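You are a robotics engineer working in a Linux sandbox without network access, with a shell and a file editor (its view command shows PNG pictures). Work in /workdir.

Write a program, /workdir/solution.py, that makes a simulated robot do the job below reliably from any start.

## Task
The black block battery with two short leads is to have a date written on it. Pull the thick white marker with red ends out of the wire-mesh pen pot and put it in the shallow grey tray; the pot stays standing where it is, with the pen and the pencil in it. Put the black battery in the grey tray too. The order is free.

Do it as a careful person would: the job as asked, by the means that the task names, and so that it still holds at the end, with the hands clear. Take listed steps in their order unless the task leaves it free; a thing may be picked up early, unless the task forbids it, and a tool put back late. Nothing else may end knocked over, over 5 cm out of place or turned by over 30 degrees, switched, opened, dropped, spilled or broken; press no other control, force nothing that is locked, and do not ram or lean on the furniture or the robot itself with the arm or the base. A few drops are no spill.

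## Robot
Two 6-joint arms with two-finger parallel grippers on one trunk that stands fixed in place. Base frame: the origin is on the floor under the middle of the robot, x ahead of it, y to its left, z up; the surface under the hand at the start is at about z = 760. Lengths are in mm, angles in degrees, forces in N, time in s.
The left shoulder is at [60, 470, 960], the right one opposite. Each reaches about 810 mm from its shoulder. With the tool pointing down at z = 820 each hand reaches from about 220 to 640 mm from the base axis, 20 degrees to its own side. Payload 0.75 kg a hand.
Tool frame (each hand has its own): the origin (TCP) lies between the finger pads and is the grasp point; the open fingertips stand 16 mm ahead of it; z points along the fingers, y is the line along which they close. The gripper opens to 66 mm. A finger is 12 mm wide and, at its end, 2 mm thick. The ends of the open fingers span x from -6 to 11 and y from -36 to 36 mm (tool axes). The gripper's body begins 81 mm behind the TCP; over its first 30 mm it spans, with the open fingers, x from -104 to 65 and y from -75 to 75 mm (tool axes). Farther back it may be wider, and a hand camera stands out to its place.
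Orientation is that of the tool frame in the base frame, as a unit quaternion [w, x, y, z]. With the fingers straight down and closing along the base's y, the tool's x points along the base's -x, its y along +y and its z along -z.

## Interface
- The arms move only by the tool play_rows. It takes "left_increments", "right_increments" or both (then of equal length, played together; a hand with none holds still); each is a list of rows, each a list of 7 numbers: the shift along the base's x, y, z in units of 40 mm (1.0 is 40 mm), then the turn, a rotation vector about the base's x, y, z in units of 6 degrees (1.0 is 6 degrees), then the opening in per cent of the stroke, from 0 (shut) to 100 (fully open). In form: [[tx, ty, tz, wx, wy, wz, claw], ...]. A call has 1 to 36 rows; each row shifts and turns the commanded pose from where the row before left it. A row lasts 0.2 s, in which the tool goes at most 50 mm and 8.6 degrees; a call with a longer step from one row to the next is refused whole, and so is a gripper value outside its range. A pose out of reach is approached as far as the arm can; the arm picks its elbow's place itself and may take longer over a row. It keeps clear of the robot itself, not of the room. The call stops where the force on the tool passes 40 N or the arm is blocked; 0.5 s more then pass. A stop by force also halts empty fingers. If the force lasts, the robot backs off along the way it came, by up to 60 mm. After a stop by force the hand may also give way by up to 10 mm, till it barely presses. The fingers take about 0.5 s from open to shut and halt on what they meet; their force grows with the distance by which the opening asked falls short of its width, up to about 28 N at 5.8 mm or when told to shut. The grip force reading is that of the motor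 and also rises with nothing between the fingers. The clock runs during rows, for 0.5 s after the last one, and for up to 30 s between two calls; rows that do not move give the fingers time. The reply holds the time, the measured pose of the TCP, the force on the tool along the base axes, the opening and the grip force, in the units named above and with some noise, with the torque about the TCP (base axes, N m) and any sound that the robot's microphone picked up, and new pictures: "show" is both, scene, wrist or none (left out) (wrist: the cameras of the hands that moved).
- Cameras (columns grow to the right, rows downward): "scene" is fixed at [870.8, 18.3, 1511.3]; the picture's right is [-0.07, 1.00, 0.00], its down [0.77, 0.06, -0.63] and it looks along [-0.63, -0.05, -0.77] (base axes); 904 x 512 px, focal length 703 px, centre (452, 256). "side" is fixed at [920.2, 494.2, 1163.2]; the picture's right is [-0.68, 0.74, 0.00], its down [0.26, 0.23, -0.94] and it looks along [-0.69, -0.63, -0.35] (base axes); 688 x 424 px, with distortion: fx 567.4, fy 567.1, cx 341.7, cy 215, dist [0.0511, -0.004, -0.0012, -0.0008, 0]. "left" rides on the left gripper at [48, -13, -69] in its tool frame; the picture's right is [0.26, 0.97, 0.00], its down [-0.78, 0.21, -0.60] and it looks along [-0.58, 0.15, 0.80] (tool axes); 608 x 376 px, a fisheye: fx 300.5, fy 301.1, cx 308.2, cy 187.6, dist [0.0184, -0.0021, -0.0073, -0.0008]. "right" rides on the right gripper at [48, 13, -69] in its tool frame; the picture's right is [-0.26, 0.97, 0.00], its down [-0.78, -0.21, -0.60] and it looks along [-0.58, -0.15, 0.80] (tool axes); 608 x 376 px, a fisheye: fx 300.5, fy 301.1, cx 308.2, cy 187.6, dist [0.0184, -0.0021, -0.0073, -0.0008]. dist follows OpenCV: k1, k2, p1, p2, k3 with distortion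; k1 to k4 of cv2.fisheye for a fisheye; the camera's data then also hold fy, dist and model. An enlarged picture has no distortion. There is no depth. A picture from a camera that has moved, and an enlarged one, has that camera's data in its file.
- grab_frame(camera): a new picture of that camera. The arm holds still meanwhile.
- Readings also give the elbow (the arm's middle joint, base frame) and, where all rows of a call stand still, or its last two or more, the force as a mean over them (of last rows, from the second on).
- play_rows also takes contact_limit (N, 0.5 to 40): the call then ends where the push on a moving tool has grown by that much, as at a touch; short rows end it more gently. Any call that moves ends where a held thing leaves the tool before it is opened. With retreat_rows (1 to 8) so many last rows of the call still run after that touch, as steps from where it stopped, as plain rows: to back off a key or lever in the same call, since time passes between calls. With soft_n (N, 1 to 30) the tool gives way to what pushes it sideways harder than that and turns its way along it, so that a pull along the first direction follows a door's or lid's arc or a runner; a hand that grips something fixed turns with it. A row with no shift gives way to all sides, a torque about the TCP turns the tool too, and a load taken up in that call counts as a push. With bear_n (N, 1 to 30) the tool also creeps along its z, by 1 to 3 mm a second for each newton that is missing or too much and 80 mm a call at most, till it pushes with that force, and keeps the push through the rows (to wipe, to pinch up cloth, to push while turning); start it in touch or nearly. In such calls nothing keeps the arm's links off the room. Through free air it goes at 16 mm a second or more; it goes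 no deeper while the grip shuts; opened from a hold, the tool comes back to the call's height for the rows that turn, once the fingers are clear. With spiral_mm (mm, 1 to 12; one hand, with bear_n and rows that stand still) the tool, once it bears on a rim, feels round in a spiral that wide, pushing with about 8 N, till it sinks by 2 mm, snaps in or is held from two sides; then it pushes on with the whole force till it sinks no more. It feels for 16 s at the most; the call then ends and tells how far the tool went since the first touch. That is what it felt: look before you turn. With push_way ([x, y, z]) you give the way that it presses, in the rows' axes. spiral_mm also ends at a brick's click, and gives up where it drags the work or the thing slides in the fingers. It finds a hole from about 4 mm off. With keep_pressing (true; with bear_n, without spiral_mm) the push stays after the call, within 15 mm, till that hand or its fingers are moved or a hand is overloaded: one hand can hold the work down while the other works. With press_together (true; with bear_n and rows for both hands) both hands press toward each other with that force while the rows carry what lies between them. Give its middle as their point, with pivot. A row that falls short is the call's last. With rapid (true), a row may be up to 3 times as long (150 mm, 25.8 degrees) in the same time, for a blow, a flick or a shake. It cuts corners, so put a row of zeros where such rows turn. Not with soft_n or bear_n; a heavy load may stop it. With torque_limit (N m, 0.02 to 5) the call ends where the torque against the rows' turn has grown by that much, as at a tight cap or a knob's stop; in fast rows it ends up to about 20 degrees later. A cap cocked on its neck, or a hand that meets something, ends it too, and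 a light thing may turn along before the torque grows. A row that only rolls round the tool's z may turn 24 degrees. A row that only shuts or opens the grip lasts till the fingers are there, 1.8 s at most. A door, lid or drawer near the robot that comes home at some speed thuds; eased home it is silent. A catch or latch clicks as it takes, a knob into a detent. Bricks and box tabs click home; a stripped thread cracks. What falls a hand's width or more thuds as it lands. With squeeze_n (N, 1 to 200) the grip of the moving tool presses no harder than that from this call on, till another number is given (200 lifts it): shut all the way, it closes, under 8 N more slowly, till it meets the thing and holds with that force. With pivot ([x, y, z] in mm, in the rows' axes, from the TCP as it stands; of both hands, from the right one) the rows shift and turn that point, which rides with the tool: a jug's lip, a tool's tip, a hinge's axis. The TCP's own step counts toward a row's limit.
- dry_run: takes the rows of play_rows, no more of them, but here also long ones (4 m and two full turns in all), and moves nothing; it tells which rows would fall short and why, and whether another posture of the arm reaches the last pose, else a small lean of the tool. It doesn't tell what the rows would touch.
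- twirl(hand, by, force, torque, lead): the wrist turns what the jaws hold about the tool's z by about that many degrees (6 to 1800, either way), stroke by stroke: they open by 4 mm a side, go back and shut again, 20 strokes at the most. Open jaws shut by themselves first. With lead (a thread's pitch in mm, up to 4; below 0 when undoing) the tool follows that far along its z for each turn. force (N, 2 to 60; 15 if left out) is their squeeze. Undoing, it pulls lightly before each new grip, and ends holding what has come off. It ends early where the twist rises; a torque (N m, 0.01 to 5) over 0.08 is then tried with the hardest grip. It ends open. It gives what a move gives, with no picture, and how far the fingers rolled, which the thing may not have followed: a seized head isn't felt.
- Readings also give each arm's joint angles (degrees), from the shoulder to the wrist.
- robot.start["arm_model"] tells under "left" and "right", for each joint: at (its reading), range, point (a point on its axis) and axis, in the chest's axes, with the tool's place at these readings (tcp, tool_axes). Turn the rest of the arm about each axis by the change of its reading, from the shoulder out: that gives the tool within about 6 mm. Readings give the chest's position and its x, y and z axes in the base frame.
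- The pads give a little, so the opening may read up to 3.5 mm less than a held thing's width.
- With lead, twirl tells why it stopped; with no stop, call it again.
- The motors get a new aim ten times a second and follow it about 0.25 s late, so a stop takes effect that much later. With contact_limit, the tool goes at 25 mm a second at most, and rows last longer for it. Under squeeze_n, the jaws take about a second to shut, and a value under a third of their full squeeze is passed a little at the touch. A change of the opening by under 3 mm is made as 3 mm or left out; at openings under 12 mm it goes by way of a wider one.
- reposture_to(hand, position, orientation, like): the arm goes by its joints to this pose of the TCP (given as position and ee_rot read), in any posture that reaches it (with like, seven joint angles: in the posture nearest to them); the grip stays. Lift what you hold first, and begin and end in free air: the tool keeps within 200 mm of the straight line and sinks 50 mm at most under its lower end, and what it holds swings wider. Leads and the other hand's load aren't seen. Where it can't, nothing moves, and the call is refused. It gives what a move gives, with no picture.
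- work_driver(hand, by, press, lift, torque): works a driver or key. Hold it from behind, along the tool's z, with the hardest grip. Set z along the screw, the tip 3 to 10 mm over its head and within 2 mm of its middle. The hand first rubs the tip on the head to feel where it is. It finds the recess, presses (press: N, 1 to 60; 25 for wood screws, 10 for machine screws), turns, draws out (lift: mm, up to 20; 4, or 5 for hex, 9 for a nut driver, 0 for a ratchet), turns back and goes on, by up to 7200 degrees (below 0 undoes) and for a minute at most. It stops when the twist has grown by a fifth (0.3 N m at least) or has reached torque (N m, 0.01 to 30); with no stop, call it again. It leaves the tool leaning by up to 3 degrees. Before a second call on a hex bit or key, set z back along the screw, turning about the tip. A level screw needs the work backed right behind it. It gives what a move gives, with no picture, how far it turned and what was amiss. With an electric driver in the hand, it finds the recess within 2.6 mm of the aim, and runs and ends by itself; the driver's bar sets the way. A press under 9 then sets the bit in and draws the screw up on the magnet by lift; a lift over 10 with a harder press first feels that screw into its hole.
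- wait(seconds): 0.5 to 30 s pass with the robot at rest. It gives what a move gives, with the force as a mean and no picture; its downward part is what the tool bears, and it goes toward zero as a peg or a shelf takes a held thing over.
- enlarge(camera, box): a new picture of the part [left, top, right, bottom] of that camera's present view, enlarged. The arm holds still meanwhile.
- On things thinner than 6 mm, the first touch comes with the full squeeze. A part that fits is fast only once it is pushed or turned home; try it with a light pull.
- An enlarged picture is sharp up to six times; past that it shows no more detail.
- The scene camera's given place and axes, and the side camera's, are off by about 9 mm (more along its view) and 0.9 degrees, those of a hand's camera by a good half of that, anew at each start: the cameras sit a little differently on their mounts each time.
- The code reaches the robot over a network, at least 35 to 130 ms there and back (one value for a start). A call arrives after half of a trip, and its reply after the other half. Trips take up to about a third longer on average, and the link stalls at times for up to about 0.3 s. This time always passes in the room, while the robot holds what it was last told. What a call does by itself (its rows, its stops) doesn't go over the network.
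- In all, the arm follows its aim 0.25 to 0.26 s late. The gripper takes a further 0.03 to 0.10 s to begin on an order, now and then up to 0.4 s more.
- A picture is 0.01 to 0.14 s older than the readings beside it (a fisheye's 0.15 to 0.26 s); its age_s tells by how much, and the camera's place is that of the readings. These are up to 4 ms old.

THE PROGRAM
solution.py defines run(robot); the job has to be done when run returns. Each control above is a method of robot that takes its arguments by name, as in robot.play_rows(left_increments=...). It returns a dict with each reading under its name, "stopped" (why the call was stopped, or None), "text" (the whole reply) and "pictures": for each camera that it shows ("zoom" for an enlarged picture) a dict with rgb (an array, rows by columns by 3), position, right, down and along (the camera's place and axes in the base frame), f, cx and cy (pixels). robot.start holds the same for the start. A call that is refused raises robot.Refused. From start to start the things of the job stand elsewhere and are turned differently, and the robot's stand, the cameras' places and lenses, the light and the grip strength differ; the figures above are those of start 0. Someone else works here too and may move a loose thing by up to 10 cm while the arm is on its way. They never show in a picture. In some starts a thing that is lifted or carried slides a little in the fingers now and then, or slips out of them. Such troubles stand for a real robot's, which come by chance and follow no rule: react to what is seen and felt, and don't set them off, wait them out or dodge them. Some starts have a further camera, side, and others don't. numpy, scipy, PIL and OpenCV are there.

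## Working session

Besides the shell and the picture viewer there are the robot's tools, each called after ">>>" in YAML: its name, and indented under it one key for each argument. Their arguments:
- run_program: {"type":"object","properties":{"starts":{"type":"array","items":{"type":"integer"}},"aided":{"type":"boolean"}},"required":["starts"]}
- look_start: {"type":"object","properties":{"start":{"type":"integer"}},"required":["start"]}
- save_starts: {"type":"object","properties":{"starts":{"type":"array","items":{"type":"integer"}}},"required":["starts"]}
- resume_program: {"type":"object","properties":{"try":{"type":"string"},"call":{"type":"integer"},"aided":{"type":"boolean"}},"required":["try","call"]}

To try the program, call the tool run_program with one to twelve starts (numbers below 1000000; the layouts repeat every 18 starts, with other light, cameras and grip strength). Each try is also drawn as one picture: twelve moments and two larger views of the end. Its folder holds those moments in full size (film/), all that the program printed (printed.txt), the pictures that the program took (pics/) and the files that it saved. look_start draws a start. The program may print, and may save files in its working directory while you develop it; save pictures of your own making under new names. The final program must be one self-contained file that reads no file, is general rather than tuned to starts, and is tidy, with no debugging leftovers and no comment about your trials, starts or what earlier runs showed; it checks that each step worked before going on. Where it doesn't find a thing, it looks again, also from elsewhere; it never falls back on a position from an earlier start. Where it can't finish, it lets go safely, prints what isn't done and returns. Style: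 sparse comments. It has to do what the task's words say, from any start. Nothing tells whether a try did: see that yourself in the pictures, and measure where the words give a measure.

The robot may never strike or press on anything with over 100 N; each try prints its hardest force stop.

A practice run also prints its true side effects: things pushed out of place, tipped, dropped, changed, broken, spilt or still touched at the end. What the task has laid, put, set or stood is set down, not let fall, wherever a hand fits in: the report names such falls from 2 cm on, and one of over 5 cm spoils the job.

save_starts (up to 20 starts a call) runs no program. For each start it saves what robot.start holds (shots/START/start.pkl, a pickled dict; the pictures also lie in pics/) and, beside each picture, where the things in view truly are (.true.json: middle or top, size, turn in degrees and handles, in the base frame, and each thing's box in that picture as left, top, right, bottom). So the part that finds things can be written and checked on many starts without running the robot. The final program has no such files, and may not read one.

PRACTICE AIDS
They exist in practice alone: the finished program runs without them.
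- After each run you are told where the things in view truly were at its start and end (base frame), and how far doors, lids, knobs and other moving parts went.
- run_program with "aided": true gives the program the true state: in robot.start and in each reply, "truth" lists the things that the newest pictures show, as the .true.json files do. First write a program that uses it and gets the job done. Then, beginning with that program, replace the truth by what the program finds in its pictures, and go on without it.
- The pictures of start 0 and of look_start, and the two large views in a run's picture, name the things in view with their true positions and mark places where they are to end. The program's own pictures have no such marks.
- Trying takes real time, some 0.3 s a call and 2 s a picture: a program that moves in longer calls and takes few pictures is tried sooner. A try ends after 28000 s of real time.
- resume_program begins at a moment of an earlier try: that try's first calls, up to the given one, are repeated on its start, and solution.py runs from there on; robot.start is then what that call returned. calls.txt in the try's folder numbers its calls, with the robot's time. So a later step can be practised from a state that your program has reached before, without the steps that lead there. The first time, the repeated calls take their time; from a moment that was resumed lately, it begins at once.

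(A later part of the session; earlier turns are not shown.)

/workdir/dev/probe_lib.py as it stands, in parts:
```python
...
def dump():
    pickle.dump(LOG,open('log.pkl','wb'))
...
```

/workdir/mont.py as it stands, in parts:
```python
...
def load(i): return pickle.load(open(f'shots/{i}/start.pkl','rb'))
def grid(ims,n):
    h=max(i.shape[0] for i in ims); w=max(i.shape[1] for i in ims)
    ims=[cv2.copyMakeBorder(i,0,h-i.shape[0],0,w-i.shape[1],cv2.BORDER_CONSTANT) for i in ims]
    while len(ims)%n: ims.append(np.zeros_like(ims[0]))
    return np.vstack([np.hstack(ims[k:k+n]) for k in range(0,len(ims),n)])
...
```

View /workdir/v/a.png

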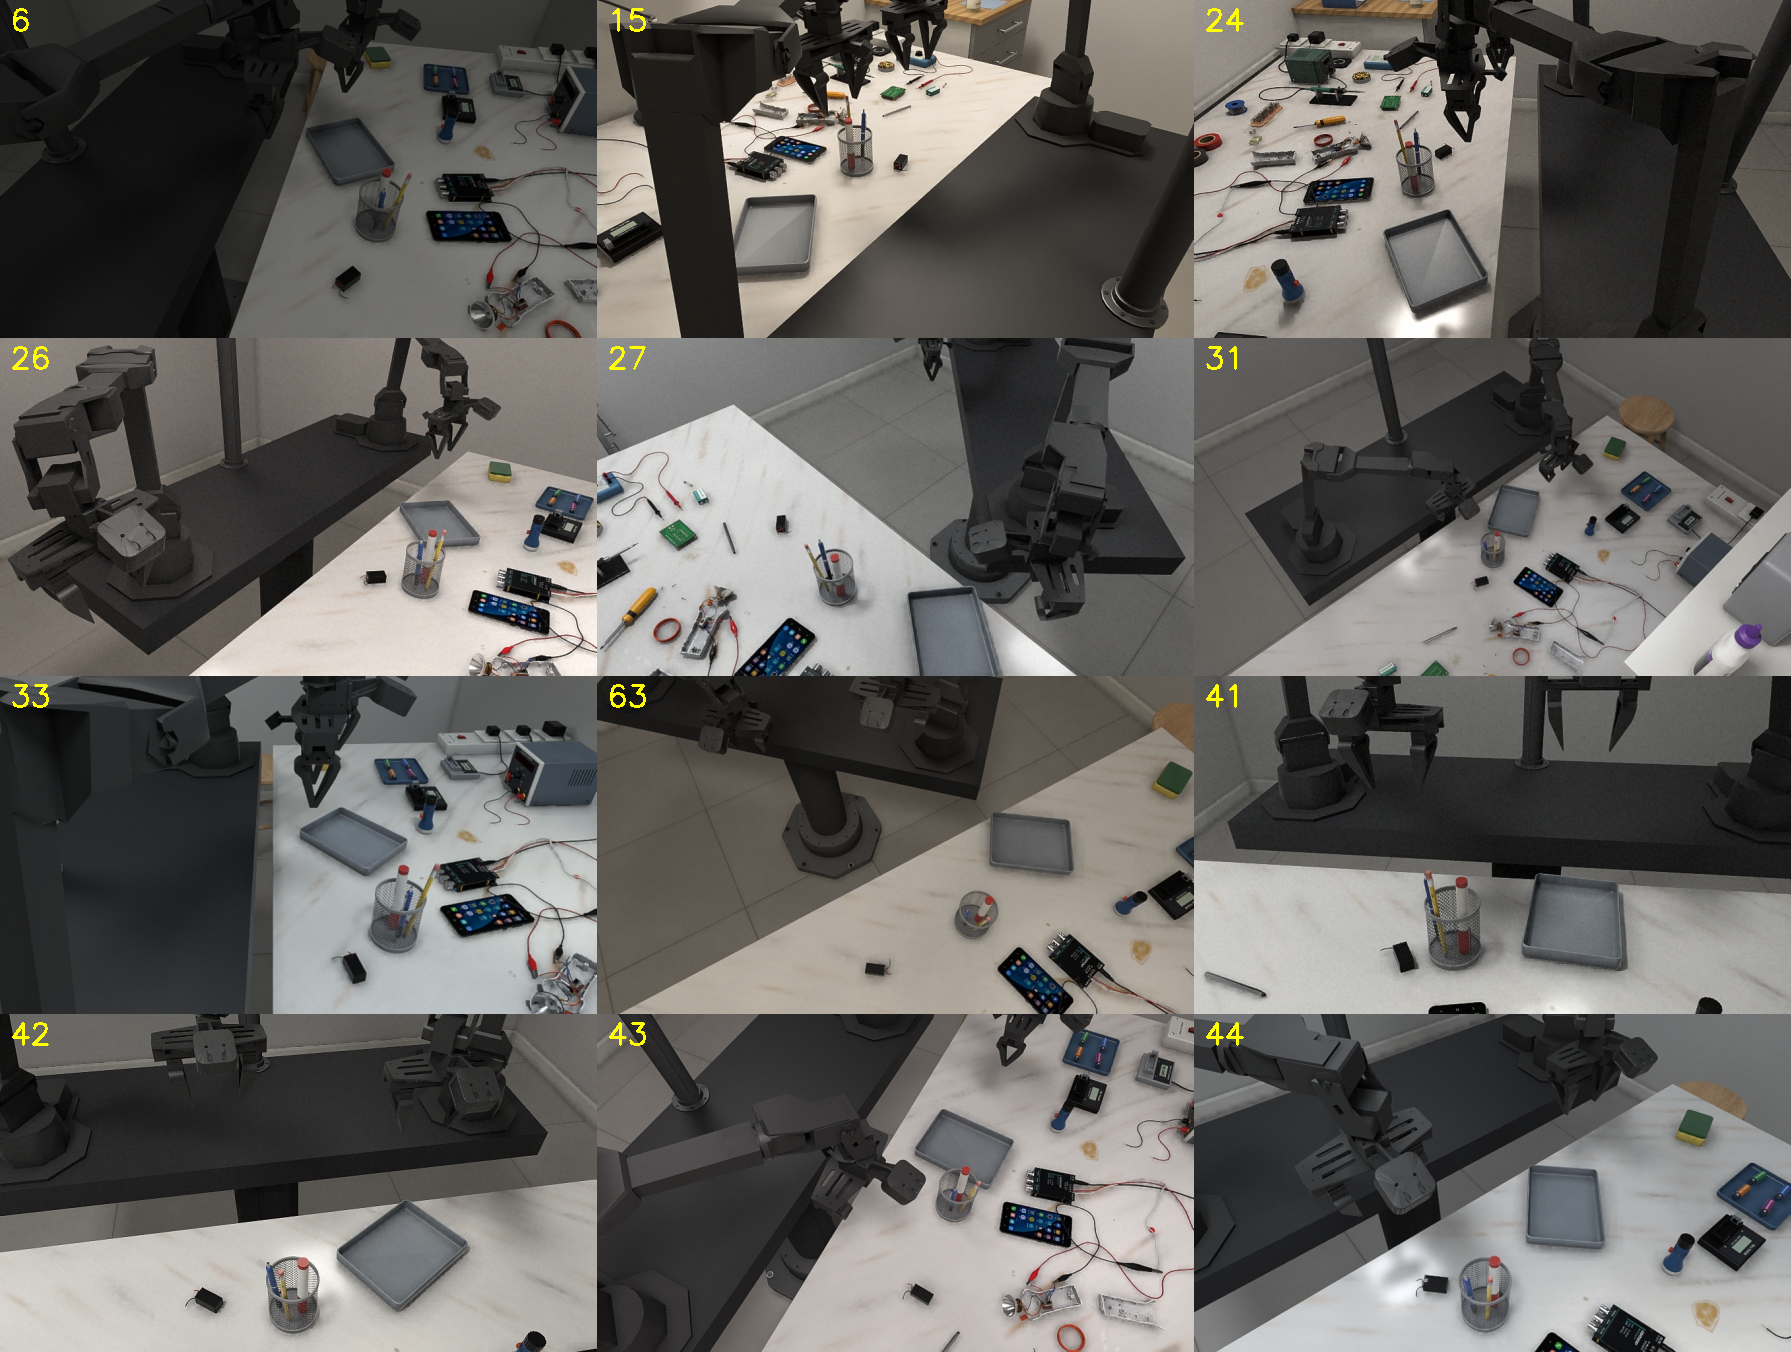

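```bash
cd /workdir; mkdir -p src; cat > src/a_view.py <<'E'
"""Put the marker from the pen pot and the black battery into the grey tray."""
from dataclasses import dataclass, replace
from functools import cached_property
from itertools import product

import cv2
import numpy as np
from scipy import ndimage
from scipy.spatial.transform import Rotation

TABLE = 760.0
UP = np.array([0.0, 0.0, 1.0])


def unit(v):
    return v / (np.linalg.norm(v, axis=-1, keepdims=True) + 1e-12)


def heading(degrees):
    a = np.radians(degrees)
    return np.stack([np.cos(a), np.sin(a), np.zeros_like(a)], -1)


def turn(axis, degrees):
    return Rotation.from_rotvec(np.radians(degrees)[..., None] * axis).as_matrix()


def block(length, width, height, rounding=0.0):
    arc = heading(np.arange(0, 91, 30) if rounding else np.zeros(1)) * rounding
    quarter = arc + [length / 2 - rounding, width / 2 - rounding, height / 2]
    return np.concatenate([quarter * signs for signs in product((-1, 1), repeat=3)])


def cylinder(radius, low, high):
    ring = heading(np.arange(0, 360, 12)) * radius
    return np.concatenate([ring + low * UP, ring + high * UP])


class View:
    """A picture with its camera; colours are taken relative to the table's white."""

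    def __init__(self, picture, white=None, shift=0.0):
        self.picture = picture
        self.eye = np.array(picture["position"], float) + shift
        self.axes = np.array([picture[k] for k in ("right", "down", "along")], float)
        self.focal = np.array([picture["f"], picture.get("fy", picture["f"])])
        self.middle = np.array([picture["cx"], picture["cy"]]) - 0.5
        self.fisheye = picture.get("model") == "fisheye"
        rgb = cv2.GaussianBlur(picture["rgb"].astype(np.float32), (0, 0), 0.7)
        self.size = np.array(rgb.shape[1::-1])
        self.white = self.table_white(rgb) if white is None else white
        self.tone = rgb / self.white + np.float32(0.01)

    def table_white(self, rgb):
        spots = np.array(list(product(range(200, 800, 10), range(-800, 800, 10), [TABLE])))
        pixels = self.project(spots)
        pixels = pixels[self.shows(pixels)].astype(int)
        colours = rgb[pixels[:, 1], pixels[:, 0]] if len(pixels) > 300 else rgb[::4, ::4].reshape(-1, 3)
        level = colours.sum(1)
        top = np.percentile(level, 90)
        return np.median(colours[(level >= 0.8 * top) & (level <= top)], 0) + 1

    def project(self, points):
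        c = (points - self.eye) @ self.axes.T
        k = self.picture.get("dist")
        if self.fisheye:
            r = np.hypot(c[..., :1], c[..., 1:2]) + 1e-9
            angle = np.arctan2(r, c[..., 2:])
            flat = c[..., :2] / r * angle * np.polyval([*k[3::-1], 1], np.minimum(angle, 1.3) ** 2)
        else:
            flat = c[..., :2] / np.maximum(c[..., 2:], 1e-3)
            if k is not None:
                r2 = np.minimum((flat ** 2).sum(-1, keepdims=True), 1.5)
                flat = flat * np.polyval([k[4], k[1], k[0], 1], r2)
        return flat * self.focal + self.middle

    def ray(self, pixel):
        aim = np.array(pixel, float)
        for _ in range(8):
            flat = (aim - self.middle) / self.focal
            r = np.hypot(*flat)
            local = [*(flat * np.sinc(r / np.pi)), np.cos(r)] if self.fisheye else [*flat, 1]
            ray = unit(local @ self.axes)
            aim += pixel - self.project(self.eye + 100 * ray)
        return ray

    def at_height(self, pixel, z):
        ray = self.ray(pixel)
        return self.eye + ray * (z - self.eye[2]) / min(ray[2], -1e-3)

    def shows(self, pixels, border=1):
        return ((pixels >= border) & (pixels <= self.size - 1 - border)).all(-1)

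    def scale(self, point):
        """Pixels to the millimetre at a point."""
        d = point - self.eye
        return self.focal[0] / max(np.linalg.norm(d) if self.fisheye else d @ self.axes[2], 1.0)

    def read(self, image, pixels):
        return ndimage.map_coordinates(image, [pixels[..., 1], pixels[..., 0]], np.float32, order=1, mode="nearest")

    def sample(self, image, points):
        pixels = self.project(points)
        return self.read(image, pixels) * self.shows(pixels)
E
cat > dev/m1.py <<'E'
exec(open('src/a_view.py').read())
import pickle
from dev.v0 import *
from scipy.optimize import least_squares
# shelf and table edge in start 0
for i,px in [(0,[(46,153),(900,203),(60,184),(0,231),(900,282)]),(10,[(16,1237-1024),(72,1393-1024),(670,1132-1024),(793,1153-1024),(0,1510-1024)])]:
    v=View(load(i)['pictures']['scene'])
    for p in px: print(i,p,[v.at_height(np.array(p,float),z).round() for z in (760,833)])
L=pickle.load(open('runs/003_start0/log.pkl','rb'));D=dict(L)
for t in ['zbat','zbat2']:
    p=D[t]['pictures']['zoom'];cv2.imwrite(f'v/{t}.png',(255*(p['rgb'][...,::-1]/255)**.6).astype(np.uint8))
cv2.imwrite('v/a.png',grid([cv2.imread('v/zbat.png'),cv2.imread('v/zbat2.png')],2))
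E
PYTHONPATH=. python3 dev/m1.py
```

```text
Traceback (most recent call last):
  File "/workdir/dev/m1.py", line 1, in <module>
    exec(open('src/a_view.py').read())
    ~~~~^^^^^^^^^^^^^^^^^^^^^^^^^^^^^^
  File "<string>", line 6, in <module>
ModuleNotFoundError: No module named 'cv2'
```

View /workdir/v/a.png

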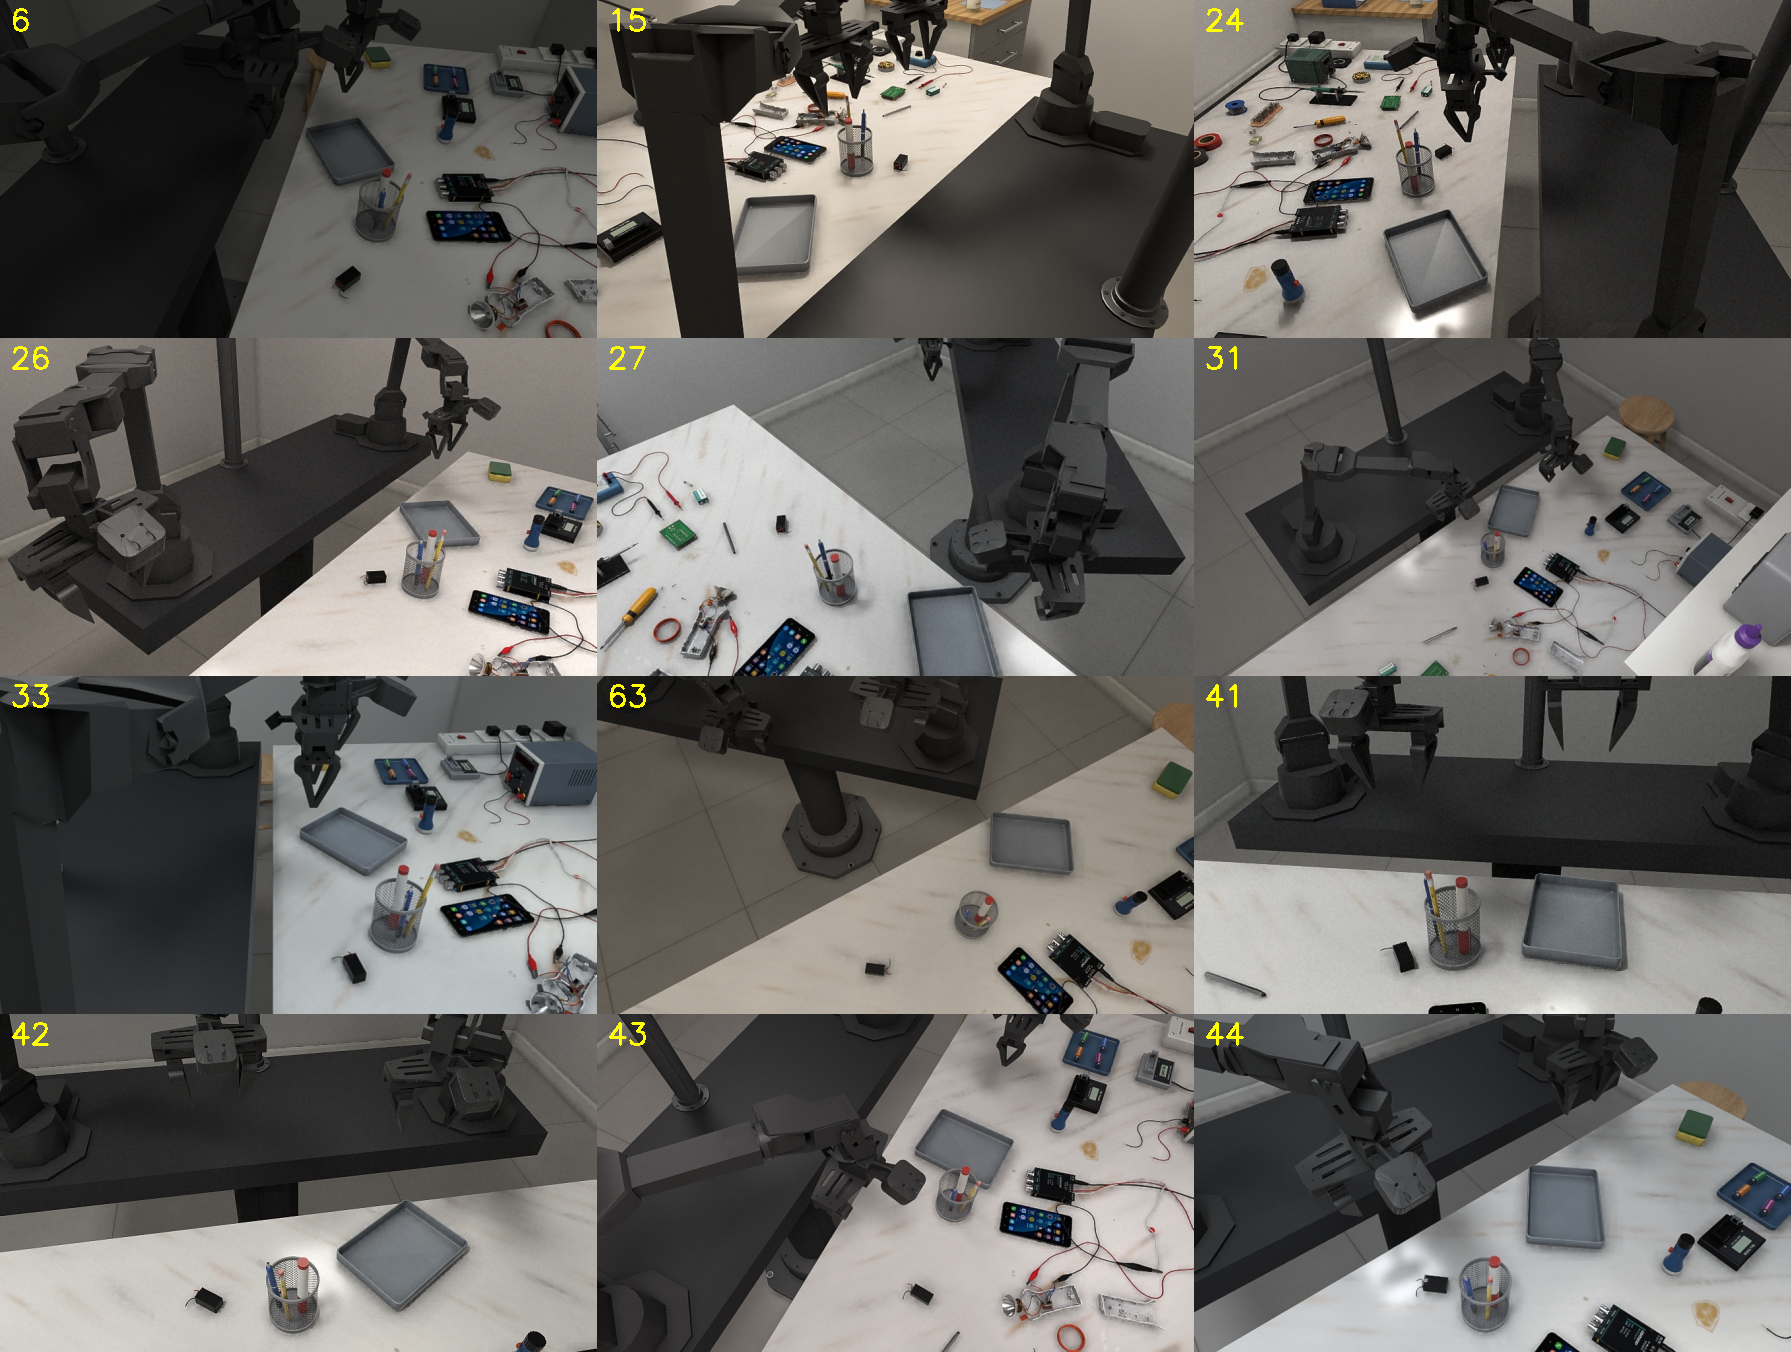

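```bash
cd /workdir; cat > src/b_fit.py <<'E'

    @cached_property
    def level(self):
        return self.tone.mean(2)

    @cached_property
    def dark(self):
        return -np.sqrt(self.level)

    @cached_property
    def bluish(self):
        soft = cv2.GaussianBlur(self.tone, (0, 0), 1.5)
        return np.log(soft[..., 2] / soft[..., 0])

    @cached_property
    def red(self):
        r, g, b = np.moveaxis(self.tone, 2, 0)
        return (r - np.maximum(g, b)) / (r + 0.05)

    @cached_property
    def yellow(self):
        r, g, b = np.moveaxis(self.tone, 2, 0)
        return (np.minimum(r, g) - b) / (g + 0.1)

    @cached_property
    def blue(self):
        r, g, b = np.moveaxis(self.tone, 2, 0)
        return (b - np.maximum(r, g)) / (b + 0.1)


def outline(view, corners, count=64):
    """Weights that turn a convex body's corners into points along its outline, in order."""
    rays = unit(corners - view.eye)
    ahead = unit(rays.mean(0))
    across = unit(np.cross(view.axes[1], ahead))
    flat = rays @ np.array([across, np.cross(ahead, across)]).T / (rays @ ahead).clip(0.05)[:, None]
    ring = cv2.convexHull(np.float32(flat * 1000), returnPoints=False)[:, 0]
    ring = np.append(ring, ring[0])
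    run = np.append(0, np.cumsum(np.linalg.norm(np.diff(flat[ring], axis=0), axis=1)))
    along = np.interp((np.arange(count) + 0.5) / count * run[-1], run, np.arange(len(ring)))
    edge, part = along.astype(int), along[:, None] % 1
    pick = np.eye(len(corners))
    start, end = pick[ring[edge]], pick[ring[edge + 1]]
    return start + part * (end - start), end - start


def find_edges(view, image, points, tangents, reach):
    """Where the image drops most steeply along the outward normal of each point."""
    pixels = view.project(points)
    tangents = unit(view.project(points + 0.01 * tangents) - pixels)
    normals = np.stack([tangents[:, 1], -tangents[:, 0]], 1)
    steps = np.linspace(-reach, reach, 2 * int(np.clip(4 * reach, 8, 40)) + 1)
    line = pixels[:, None] + steps[:, None] * normals[:, None]
    span = max(1.5, reach / 12) * normals[:, None]
    drop = sum(view.read(image, line + k * tangents[:, None] - span)
               - view.read(image, line + k * tangents[:, None] + span) for k in (-1, 0, 1)) / 3
    drop *= view.shows(line, 3)
    best = (drop * (1 - 0.3 * (steps / reach) ** 2)).argmax(1)
    strength = drop[np.arange(len(best)), best] * (np.abs(steps[best]) < reach)
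    return pixels + steps[best, None] * normals, normals, strength


def fit(view, image, model, start, spread, reach, contrast, edges=outline):
    """Fit model(parameters) -> corners to the image's edges; gives parameters and supported share."""
    start, spread = np.array(start, float), np.array(spread, float)
    scale = view.scale(model(start).mean(0))
    tight = max(2.0, 0.8 * scale)
    step = np.zeros(len(start))
    for span in np.geomspace(max(reach * scale, 1.5 * tight), 1.5 * tight, 6):
        corners = model(start + step * spread)
        mix, tangent = edges(view, corners)
        found, normals, strength = find_edges(view, image, mix @ corners, tangent @ corners, span)
        trust = np.clip(strength / contrast, 0, 1) ** 2

        def misfit(at):
            return ((view.project(mix @ model(start + at * spread)) - found) * normals).sum(1)

        miss = misfit(step)
        slope = np.stack([misfit(step + 1e-3 * d) - miss for d in np.eye(len(step))], 1) / 1e-3
        change = np.zeros(len(step))
        for width in (span, span / 2, span / 4, span / 4):
            weight = trust / (1 + ((miss + slope @ change) / width) ** 2) ** 2 / (span / 2) ** 2
            normal = slope.T @ (slope * weight[:, None]) + np.eye(len(step))
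            change = -np.linalg.solve(normal, slope.T @ (miss * weight) + step)
        step += change
    return start + step * spread, float(np.mean(trust * (np.abs(misfit(step)) < tight * 0.6)))
E
cat > dev/lib.py <<'E'
import sys,glob,types,pickle,os
os.chdir('/workdir');sys.path.insert(0,'/workdir')
_src=''.join(open(f).read() for f in sorted(glob.glob('/workdir/src/*.py')))
open('/workdir/dev/_all.py','w').write(_src)
from dev._all import *
import dev._all as S
from dev.v0 import load,grid,truth,STARTS,lay
def draw(v,corners,col=(0,255,0),im=None,k=1):
    if im is None: im=cv2.resize((255*(v.picture['rgb'][...,::-1]/255)**.75).astype(np.uint8),None,fx=k,fy=k,interpolation=cv2.INTER_CUBIC)
    m,_=outline(v,corners,120)
    for p in (v.project(m@corners)+.5)*k-.5:
        if np.all(np.abs(p)<1e4): cv2.circle(im,(int(round(p[0])),int(round(p[1]))),1,col,-1)
    return im
E
cat > dev/m1.py <<'E'
from lib import *
for i,px in [(0,[(46,153),(900,203),(60,184),(0,231),(900,282)]),(10,[(16,1237-1024),(72,1393-1024),(670,1132-1024),(793,1153-1024),(0,1510-1024)])]:
    v=View(load(i)['pictures']['scene'])
    for p in px: print(i,p,[v.at_height(np.array(p,float),z).round() for z in (760,833)])
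L=pickle.load(open('runs/003_start0/log.pkl','rb'));D=dict(L)
ims=[]
for t in ['zbat','zbat2']:
    v=View(D[t]['pictures']['zoom'])
    m=(v.level<.3).astype(np.uint8);m=cv2.erode(m,np.ones((25,25)));c=v.at_height(np.array(ndimage.center_of_mass(m))[::-1],770)
    f=lambda p: block(p[3],p[4],p[5])@turn(UP,p[2]).T+[p[0],p[1],770]
    p,s=fit(v,v.dark,f,[*c[:2],-13,42,21,20],[10,10,10,5,5,.01],4,.15);print(t,p.round(1),s)
    ims.append(draw(v,f(p)))
for t,c0 in [('zpot',[470,-50]),('zpot2',[470,-50])]:
    v=View(D[t]['pictures']['zoom'])
    f=lambda p: cylinder(p[2],760,p[3])+[p[0],p[1],0]
    p,s=fit(v,v.dark,f,[*c0,40,858],[20,20,3,3],20,.08);print(t,p.round(1),s)
    im=draw(v,f(p))
    m=cv2.erode((v.red>.5).astype(np.uint8),np.ones((9,9)));lab,n=ndimage.label(m);cs=ndimage.center_of_mass(m,lab,range(1,n+1));ar=ndimage.sum(m,lab,range(1,n+1))
    cs=[c for c,a in zip(cs,ar) if a>150];c=v.at_height(np.array(cs[0])[::-1],895)
    f=lambda p: cylinder(p[2],-p[3]/2,p[3]/2)+[p[0],p[1],895]
    p,s=fit(v,v.red,f,[*c[:2],9,8],[20,20,3,3],4,.15);print(t,p.round(1),s)
    ims.append(draw(v,f(p),im=im))
cv2.imwrite('v/a.png',grid(ims,2))
E
python3 dev/m1.py
```

```text
0 (46, 153) [array([  98., -676.,  760.]), array([ 173., -609.,  833.])]
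0 (900, 203) [array([110., 623., 760.]), array([184., 564., 833.])]
0 (60, 184) [array([ 162., -625.,  760.]), array([ 231., -563.,  833.])]
0 (0, 231) [array([ 260., -670.,  760.]), array([ 319., -603.,  833.])]
0 (900, 282) [array([259., 575., 760.]), array([319., 521., 833.])]
10 (16, 213) [array([-290., -606.,  760.]), array([-202., -589.,  833.])]
10 (72, 369) [array([ 119., -595.,  760.]), array([ 177., -578.,  833.])]
10 (670, 108) [array([140., 690., 760.]), array([197., 614., 833.])]
10 (793, 129) [array([331., 868., 760.]), array([374., 780., 833.])]
10 (0, 486) [array([ 263., -731.,  760.]), array([ 311., -705.,  833.])]
zbat [ 490.6 -206.7  -13.5   41.9   21.4   20. ] 0.7075978517532349
zbat2 [ 505.1 -193.3  -13.5   42.    20.    20. ] 0.9250253438949585
zpot [469.8 -55.9  39.5 858.7] 0.5696902275085449
zpot [470.5 -40.6   8.5   8.5] 0.9998635053634644
zpot2 [484.8 -41.   39.3 858.8] 0.6921852827072144Traceback (most recent call last):
  File "/workdir/dev/m1.py", line 19, in <module>
    cs=[c for c,a in zip(cs,ar) if a>150];c=v.at_height(np.array(cs[0])[::-1],895)
                                                                 ~~^^^
IndexError: list index out of range
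```

```bash
cd /workdir; cat > dev/m2.py <<'E'
from lib import *
ims=[]
for i in [0,1,2,6,9,15,24,31,63,33,27,43]:
    s=load(i);T=lay(i)
    for c in ['scene','side']:
        v=View(s['pictures'][c]);P=np.array(T['pen pot']['centre'])+[0,0,30]
        u=v.project(P);r=110*v.scale(P)
        M=np.array([[r/75,0,u[0]-r],[0,r/75,u[1]-r]])
        w=lambda im:cv2.warpAffine(im,M,(150,150),flags=cv2.INTER_LINEAR|cv2.WARP_INVERSE_MAP)
        g=lambda im:cv2.applyColorMap(np.uint8(np.clip(w(im),0,1)*255),cv2.COLORMAP_TURBO)
        row=np.hstack([np.uint8(np.clip(w(v.tone)[...,::-1]*200,0,255)),g(v.red),g(v.yellow),g(v.blue),g(v.bluish*2+.5)]);cv2.putText(row,f'{i}{c}',(2,12),0,.4,(0,255,255))
        ims.append(row)
cv2.imwrite('v/a.png',grid(ims,2))
E
python3 dev/m2.py
```

```text
(no output)
```

View /workdir/v/a.png

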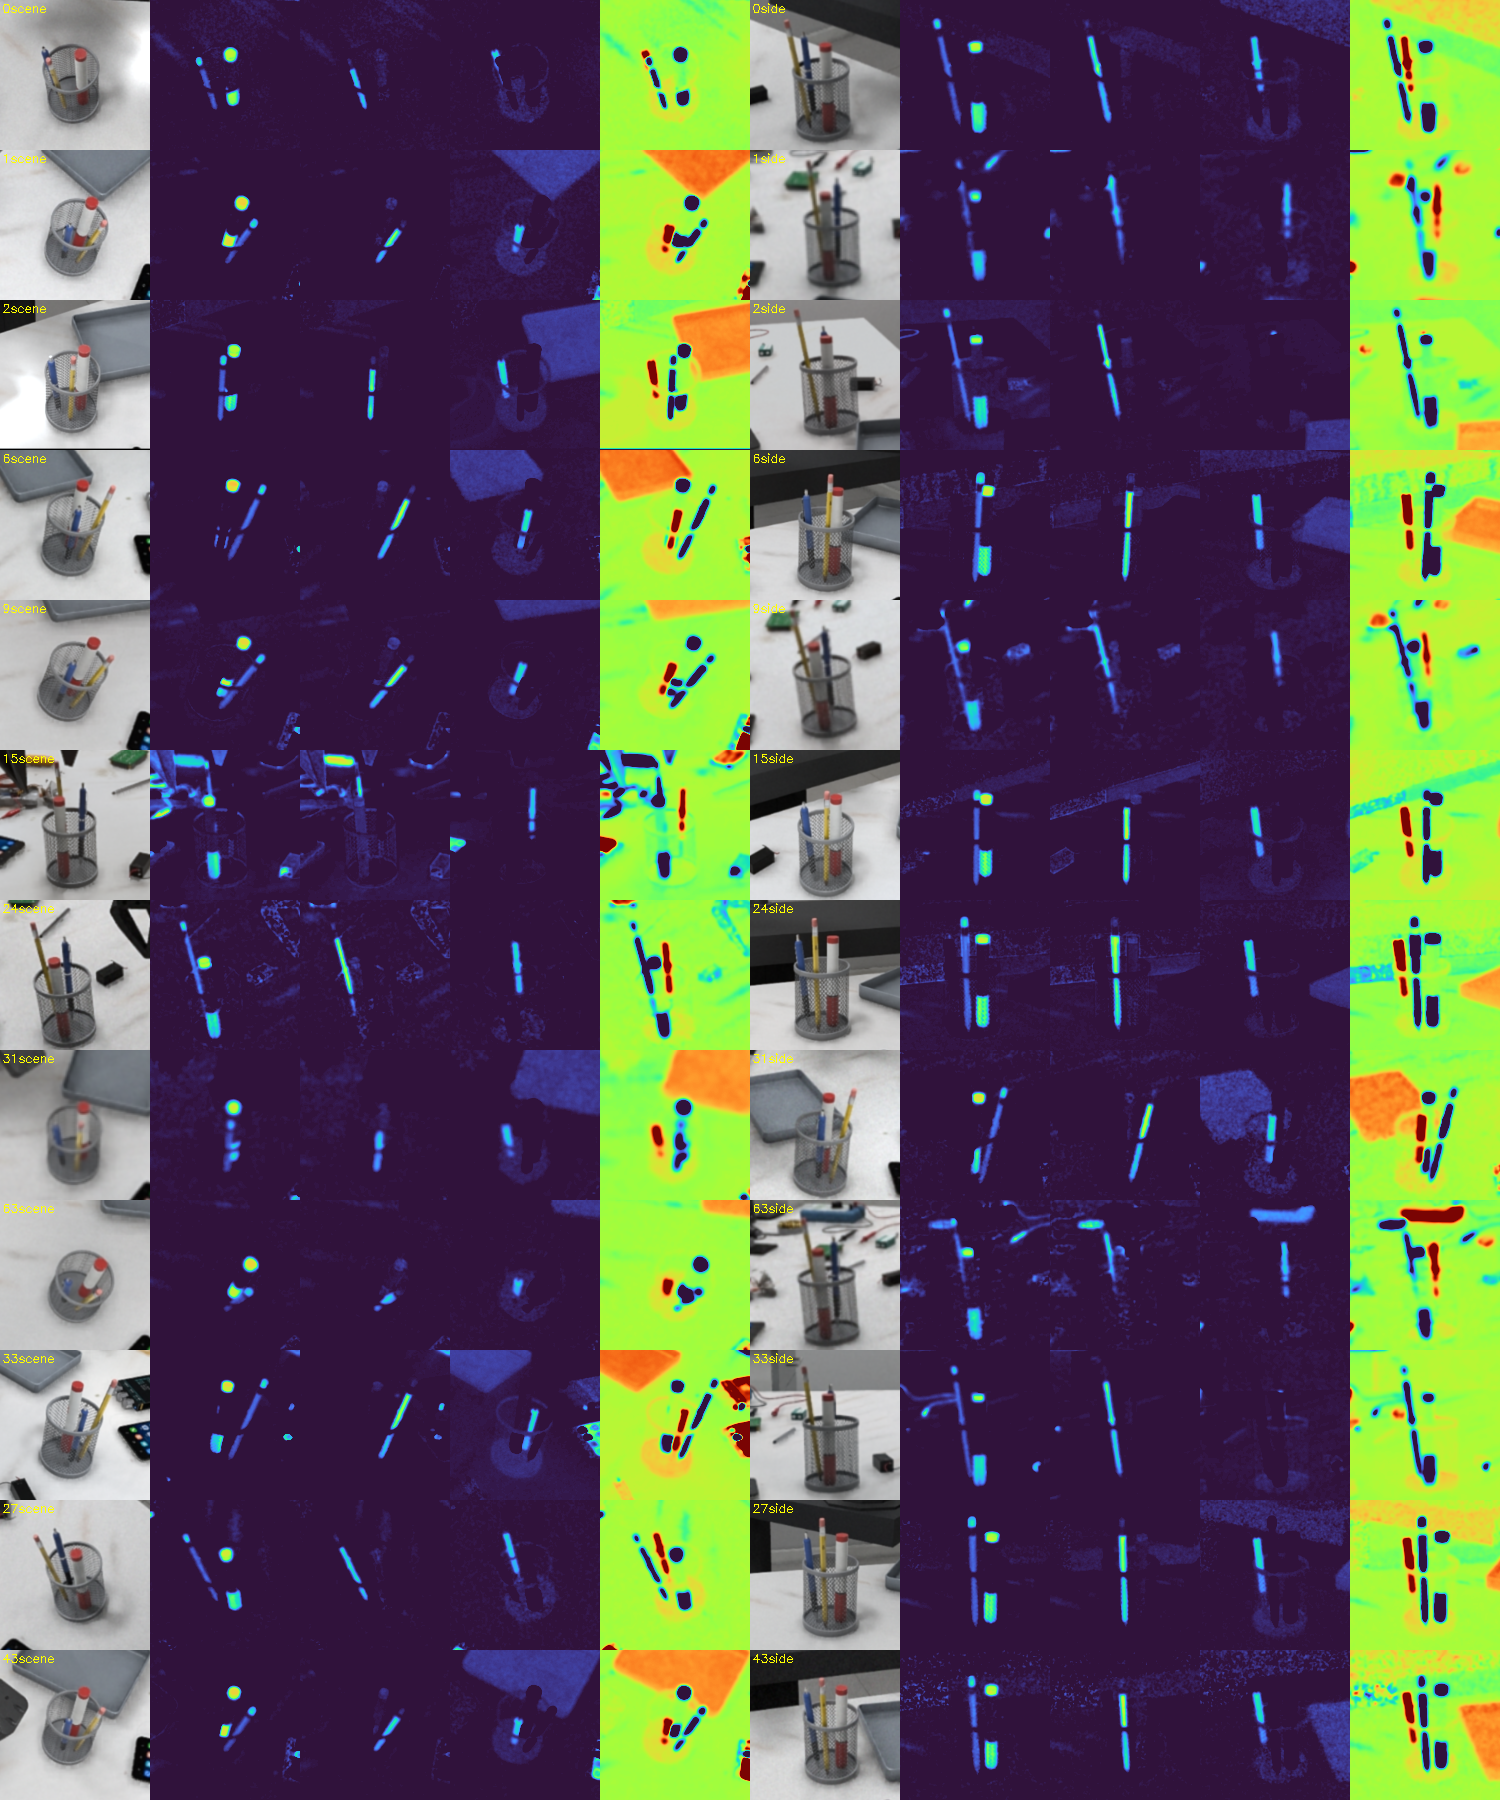

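```bash
cd /workdir; python3 - <<'E'
s=open('src/b_fit.py').read()
i=s.index('def fit(')
s=s[:i]+'''def fit(view, image, parts, spread, reach, contrast):
    """Fit the outlines of parts(change) to the image's edges.

    Gives the change and, for each part, the share of its outline that lies on an edge.
    """
    spread = np.array(spread, float)
    step = np.zeros(len(spread))
    scale = view.scale(np.concatenate(parts(step)).mean(0))
    tight = max(2.0, 0.8 * scale)
    for span in np.geomspace(max(reach * scale, 1.5 * tight), 1.5 * tight, 6):
        bodies = parts(step * spread)
        mix, tangent = (block_diag(*m) for m in zip(*(outline(view, body) for body in bodies)))
        corners = np.concatenate(bodies)
        found, normals, strength = find_edges(view, image, mix @ corners, tangent @ corners, span)
        trust = np.clip(strength / contrast, 0, 1) ** 2

        def misfit(at):
            return ((view.project(mix @ np.concatenate(parts(at * spread))) - found) * normals).sum(1)

        miss = misfit(step)
        slope = np.stack([misfit(step + 1e-3 * d) - miss for d in np.eye(len(step))], 1) / 1e-3
        change = np.zeros(len(step))
        for width in (span, span / 2, span / 4, span / 4):
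            weight = trust / (1 + ((miss + slope @ change) / width) ** 2) ** 2 / (span / 2) ** 2
            normal = slope.T @ (slope * weight[:, None]) + np.eye(len(step))
            change = -np.linalg.solve(normal, slope.T @ (miss * weight) + step)
        step += change
    return step * spread, (trust * (np.abs(misfit(step)) < 0.6 * tight)).reshape(len(bodies), -1).mean(1)
'''
open('src/b_fit.py','w').write(s)
s=open('src/a_view.py').read()
s=s.replace("from scipy.spatial","from scipy.linalg import block_diag\nfrom scipy.spatial")
open('src/a_view.py','w').write(s)
E
cat > src/c_find.py <<'E'


def rod(radius, start, end):
    return cylinder(radius, start, end)[:, [2, 0, 1]]


@dataclass(frozen=True)
class Kind:
    """A thing's size and the convex parts that stand out in a View's channel; x is its long axis."""
    name: str
    size: tuple
    parts: list
    channel: str
    contrast: float


BATTERY = Kind("battery", (42, 20.5, 20), [block(42, 20.5, 20)], "dark", 0.15)
MARKER = Kind("marker", (135, 18, 18), [rod(9, -67.5, -27), rod(8.5, 59.5, 67.5)], "red", 0.15)
TRAY = Kind("tray", (200, 150, 25), [block(200, 150, 25, 12)], "dark", 0.06)
POT = Kind("pot", (80, 80, 98), [cylinder(39.5, -49, 49)], "dark", 0.05)


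@dataclass(frozen=True)
class Thing:
    kind: Kind
    centre: np.ndarray
    axes: np.ndarray
    score: float = 0.0

    def points(self, local):
        return self.centre + np.asarray(local, float) @ self.axes.T

    def local(self, points):
        return (points - self.centre) @ self.axes

    def moved(self, change):
        swing = Rotation.from_rotvec(change[3:], degrees=True).as_matrix()
        return replace(self, centre=self.centre + change[:3], axes=swing @ self.axes)

    def fitted(self, view, reach, spread=(20, 20, 0.1, 0.1, 0.1, 15)):
        kind = self.kind

        def parts(change):
            moved = self.moved(change)
            return [moved.points(part) for part in kind.parts]

        change, support = fit(view, getattr(view, kind.channel), parts, spread, reach, kind.contrast)
        return replace(self.moved(change), score=float(support.max() + support.mean()) / 2)

    def pixels(self, view, image, grow=1.0):
        """The image's values within the outline."""
        hull = view.project(self.points(np.concatenate(self.kind.parts) * grow))
        mask = np.zeros(image.shape, np.uint8)
        cv2.fillConvexPoly(mask, cv2.convexHull(hull.clip(-5000, 5000).round().astype(np.int32)), 1)
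        return image[mask > 0] if mask.any() else np.zeros(1, image.dtype)


def standing(kind, spot, yaw=0.0):
    return Thing(kind, np.array([spot[0], spot[1], TABLE + kind.size[2] / 2]), turn(UP, yaw))


CELL = 4
PLAN = np.stack(np.meshgrid(np.arange(-100, 900, CELL), np.arange(-1250, 1250, CELL), [0.0], indexing="ij"), -1)[:, :, 0]
STENCIL = np.stack(np.meshgrid(*[np.arange(-140, 141, CELL)] * 2, [0.0], indexing="ij"), -1)[:, :, 0]


def from_above(view, image, z):
    pixels = view.project(PLAN + z * UP).clip(-9, 9999).astype(np.float32)
    return cv2.remap(image.astype(np.float32), pixels, None, cv2.INTER_LINEAR)


def share(plan, stencil):
    return cv2.filter2D(plan, -1, np.float32(stencil / stencil.sum()), borderType=cv2.BORDER_CONSTANT)


def peaks(score, least, count=3):
    cells = np.argwhere((score == ndimage.maximum_filter(score, 21)) & (score > least))
    return sorted(map(tuple, cells), key=lambda cell: -score[cell])[:count]


def blobs(mask):
    _, _, stats, middles = cv2.connectedComponentsWithStats(mask.astype(np.uint8))
    return list(zip(middles[1:], stats[1:, cv2.CC_STAT_AREA]))


def within_reach(point, reach=850):
    return point[0] > -100 and np.hypot(point[0] - 60, abs(point[1]) - 470) < reach


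def tray_grey(view):
    return (view.bluish > 0.05) & (view.bluish < 0.3) & (view.level > 0.3) & (view.level < 1.05)


def judged_tray(view, tray, reach=20):
    tray = tray.fitted(view, reach)
    return replace(tray, score=tray.score * min(1.0, 2 * tray.pixels(view, tray_grey(view), 0.8).mean()))


def find_trays(view):
    grey = from_above(view, tray_grey(view), TABLE + 12)
    yaws, scores = np.arange(0.0, 180, 10), []
    for yaw in yaws:
        beyond = (np.abs(STENCIL @ turn(UP, yaw))[..., :2] - (100, 75)).max(-1)
        scores.append(share(grey, beyond < 0) - 0.7 * share(grey, (beyond > 10) & (beyond < 25)))
    best = np.argmax(scores, 0)
    return [judged_tray(view, standing(TRAY, PLAN[cell], yaws[best[cell]])) for cell in peaks(np.max(scores, 0), 0.3)]


def judged_pot(view, pot, reach=12):
    pot = pot.fitted(view, reach)
    upper = replace(pot, centre=pot.centre + 25 * UP)
    area = view.scale(pot.centre) ** 2
    sticks = sum(min(1.0, (upper.pixels(view, colour) > 0.15).sum() / area / 60) for colour in (view.yellow, view.blue))
    level = pot.pixels(view, view.level, 0.9)
    return replace(pot, score=pot.score * (0.3 + 0.35 * sticks) * min(1.0, 1.5 * np.mean((level > 0.2) & (level < 0.85))))


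def find_pots(view):
    soft = cv2.GaussianBlur(view.level, (0, 0), 1.5)
    grey, bare = (soft > 0.2) & (soft < 0.8) & ~((view.bluish > 0.08) & tray_grey(view)), soft > 0.8
    radius = np.linalg.norm(STENCIL, axis=-1)
    score = sum(share(from_above(view, grey, TABLE + z), radius < 36) for z in (5, 45, 90)) / 3
    score += 0.7 * share(from_above(view, bare, TABLE + 10), (radius > 46) & (radius < 58))
    for colour in (view.yellow, view.blue):
        score += 0.15 * np.minimum(1, 40 * share(from_above(view, colour > 0.15, TABLE + 100), radius < 48))
    return [judged_pot(view, standing(POT, PLAN[cell])) for cell in peaks(score, 0.7, 4)]


def judged_battery(view, battery, reach=5, **how):
    battery = battery.fitted(view, reach, **how)
    black = (view.level < 0.5) & (np.maximum(view.red, view.blue) < 0.3) & (view.tone[..., 1] < 1.3 * view.level + 0.03)
    return replace(battery, score=battery.score * battery.pixels(view, black, 0.8).mean() ** 2)


def batteries_at(view, spot, **how):
    flat = [standing(BATTERY, spot, yaw) for yaw in np.arange(0.0, 180, 15)]
    on_end = [Thing(BATTERY, flat[0].centre + 11 * UP, turn(UP, yaw)[:, [2, 0, 1]]) for yaw in np.arange(0.0, 90, 15)]
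    on_end = [replace(b, centre=view.at_height(view.project(flat[0].centre), b.centre[2])) for b in on_end]
    best = [min(group, key=lambda b: b.pixels(view, view.level).mean()) for group in (flat, on_end)]
    return max((judged_battery(view, b, **how) for b in best), key=lambda b: b.score)


def find_batteries(view):
    found = []
    for limit in (0.25, 0.45):
        for middle, area in blobs(ndimage.binary_opening(view.level < limit, np.ones((4, 4)))):
            spot = view.at_height(middle, TABLE + 10)
            if (within_reach(spot) and 400 < area / view.scale(spot) ** 2 < 2200
                    and not any(b.score > 0.6 and np.linalg.norm(b.centre - spot) < 15 for b in found)):
                found.append(batteries_at(view, spot))
    return found
E
cat > dev/e1.py <<'E'
from lib import *
import time
from multiprocessing import Pool
cv2.setNumThreads(1)
def tbat(T):
    t=T['torch battery'];return np.array(t['centre'])+turn(UP,t['yaw'])@[-8,-5,0]
def job(i):
    s=load(i);T=lay(i);out=[]
    for c in ['scene','side','left','right']:
        v=View(s['pictures'][c])
        for n,f,tc,ty in [('tray',find_trays,T['parts tray']['centre'],T['parts tray']['yaw']),('pot',find_pots,T['pen pot']['centre'],None),('bat',find_batteries,tbat(T),T['torch battery']['yaw'])]:
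            if len(sys.argv)>1 and n not in sys.argv[1:]: continue
            t0=time.time();r=f(v);dt=time.time()-t0
            lim=45 if c in('scene','side') else 70
            good=[x for x in r if np.linalg.norm((x.centre-tc)[:2])<lim];bad=[x for x in r if not any(x is g for g in good)]
            g=max(good,key=lambda x:x.score,default=None);b=max(bad,key=lambda x:x.score,default=None)
            ye=0 if g is None or ty is None else (np.degrees(np.arctan2(g.axes[1,0],g.axes[0,0]))-ty+90)%180-90
            out.append((i,c,n,g.score if g else 0,b.score if b else 0,(g.centre-tc)[:2] if g else np.full(2,np.nan),ye,b.centre.round() if b else None,dt,g))
    return out
if __name__=='__main__':
    R=sum(Pool(2).map(job,STARTS),[]);pickle.dump(R,open('dev/e1.pkl','wb'))
    for n in ['tray','pot','bat']:
        for c in ['scene','side','left','right']:
            r=[x for x in R if x[1]==c and x[2]==n]
            if not r: continue
            P=lambda a,q=[0,2,10,50,90,98,100]:np.nanpercentile(a,q).round(2)
            print(n,c,'good',P([x[3] for x in r]),'bad',P([x[4] for x in r],[50,90,98,100]),'err',P([np.linalg.norm(x[5]) for x in r],[50,90,100]),'yaw',P([abs(x[6]) for x in r],[50,90,100]),'t',P([x[8] for x in r],[50,100]))
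            if c in('scene','side'): print('   ',[(x[0],round(float(x[3]),2),round(float(x[4]),2)) for x in r if x[3]<x[4]+.15 or x[3]<.35])
E
time OMP_NUM_THREADS=1 python3 dev/e1.py
```

```text
tray scene good [0.   0.31 0.43 0.57 0.84 0.94 0.97] bad [0.   0.02 0.2  0.22] err [13.7  22.18 35.92] yaw [0.54 1.83 4.02] t [0.22 0.26]
    [(36, 0.33, 0.0), (76, 0.0, 0.0), (83, 0.3, 0.03), (153, 0.3, 0.0)]
tray side good [0.   0.06 0.43 0.56 0.85 0.92 0.98] bad [0.   0.24 0.35 0.47] err [12.16 28.17 41.85] yaw [ 0.62  2.79 89.93] t [0.22 0.26]
    [(8, 0.3, 0.0), (20, 0.19, 0.25), (27, 0.0, 0.47), (41, 0.0, 0.36), (56, 0.0, 0.41), (82, 0.21, 0.0), (99, 0.3, 0.0)]
tray left good [0.   0.   0.32 0.5  0.77 0.86 0.95] bad [0. 0. 0. 0.] err [18.34 30.47 61.12] yaw [ 1.79 29.08 89.57] t [0.22 0.27]
tray right good [0.   0.   0.   0.39 0.57 0.71 0.78] bad [0.   0.   0.09 0.42] err [25.47 52.54 66.23] yaw [ 3.   87.23 89.33] t [0.22 0.27]
pot scene good [0.33 0.53 0.65 0.81 0.92 0.95 0.97] bad [0.11 0.31 0.44 0.48] err [11.83 21.84 37.78] yaw [0. 0. 0.] t [0.12 0.16]
    [(11, 0.33, 0.13)]
pot side good [0.   0.4  0.54 0.75 0.91 0.96 0.98] bad [0.11 0.38 0.45 0.57] err [10.41 22.16 40.04] yaw [0. 0. 0.] t [0.14 0.17]
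    [(14, 0.54, 0.41), (20, 0.0, 0.26), (29, 0.44, 0.46), (76, 0.34, 0.24), (97, 0.47, 0.41)]
pot left good [0.   0.   0.   0.25 0.62 0.74 0.79] bad [0.14 0.21 0.26 0.27] err [16.1  35.9  57.84] yaw [0. 0. 0.] t [0.13 0.17]
pot right good [0.   0.   0.   0.47 0.7  0.78 0.83] bad [0.16 0.36 0.42 0.63] err [13.27 28.46 45.1 ] yaw [0. 0. 0.] t [0.13 0.15]
bat scene good [0.18 0.4  0.69 0.95 1.   1.   1.  ] bad [0.49 0.71 0.77 0.79] err [12.49 24.57 42.02] yaw [ 0.74  2.51 75.81] t [0.2 0.5]
    [(2, 0.66, 0.64), (8, 0.77, 0.64), (48, 0.75, 0.69), (62, 0.75, 0.65), (69, 0.39, 0.35), (81, 0.84, 0.7), (86, 0.77, 0.63), (87, 0.18, 0.65), (95, 0.4, 0.36), (96, 0.62, 0.71), (107, 0.81, 0.71), (153, 0.6, 0.55), (777777, 0.4, 0.26), (900003, 0.68, 0.55)]
bat side good [0.   0.   0.66 0.95 1.   1.   1.  ] bad [0.62 0.78 0.93 1.  ] err [11.28 24.27 41.57] yaw [ 1.23 10.63 76.35] t [0.21 0.4 ]
    [(3, 0.73, 0.73), (14, 0.0, 0.72), (18, 0.94, 0.8), (26, 0.86, 0.87), (32, 0.31, 0.53), (33, 0.0, 0.97), (34, 0.45, 0.49), (39, 0.85, 0.77), (40, 0.69, 0.8), (41, 0.83, 0.91), (43, 0.83, 0.72), (44, 0.66, 0.72), (57, 0.67, 0.71), (58, 0.67, 0.7), (60, 0.61, 0.59), (63, 0.0, 0.71), (65, 0.91, 0.76), (66, 0.65, 0.78), (69, 0.89, 0.76), (70, 0.44, 0.32), (73, 0.87, 0.93), (76, 0.0, 0.7), (78, 0.89, 0.77), (81, 0.0, 1.0), (85, 0.7, 0.79), (90, 0.71, 0.75), (94, 1.0, 0.93), (102, 0.72, 0.57), (106, 0.0, 0.3), (900003, 0.0, 0.63), (900004, 0.98, 0.84)]
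bat left good [0.   0.   0.   0.76 1.   1.   1.  ] bad [0.77 0.81 0.84 0.85] err [18.4  39.64 67.53] yaw [ 1.89 24.79 82.9 ] t [0.18 0.34]
bat right good [0.   0.   0.   0.84 1.   1.   1.  ] bad [0.33 0.5  0.71 0.86] err [19.76 31.43 59.77] yaw [ 3.    7.17 88.63] t [0.2  0.38]
real	2m16.331s
user	4m23.969s
sys	0m1.467s
```

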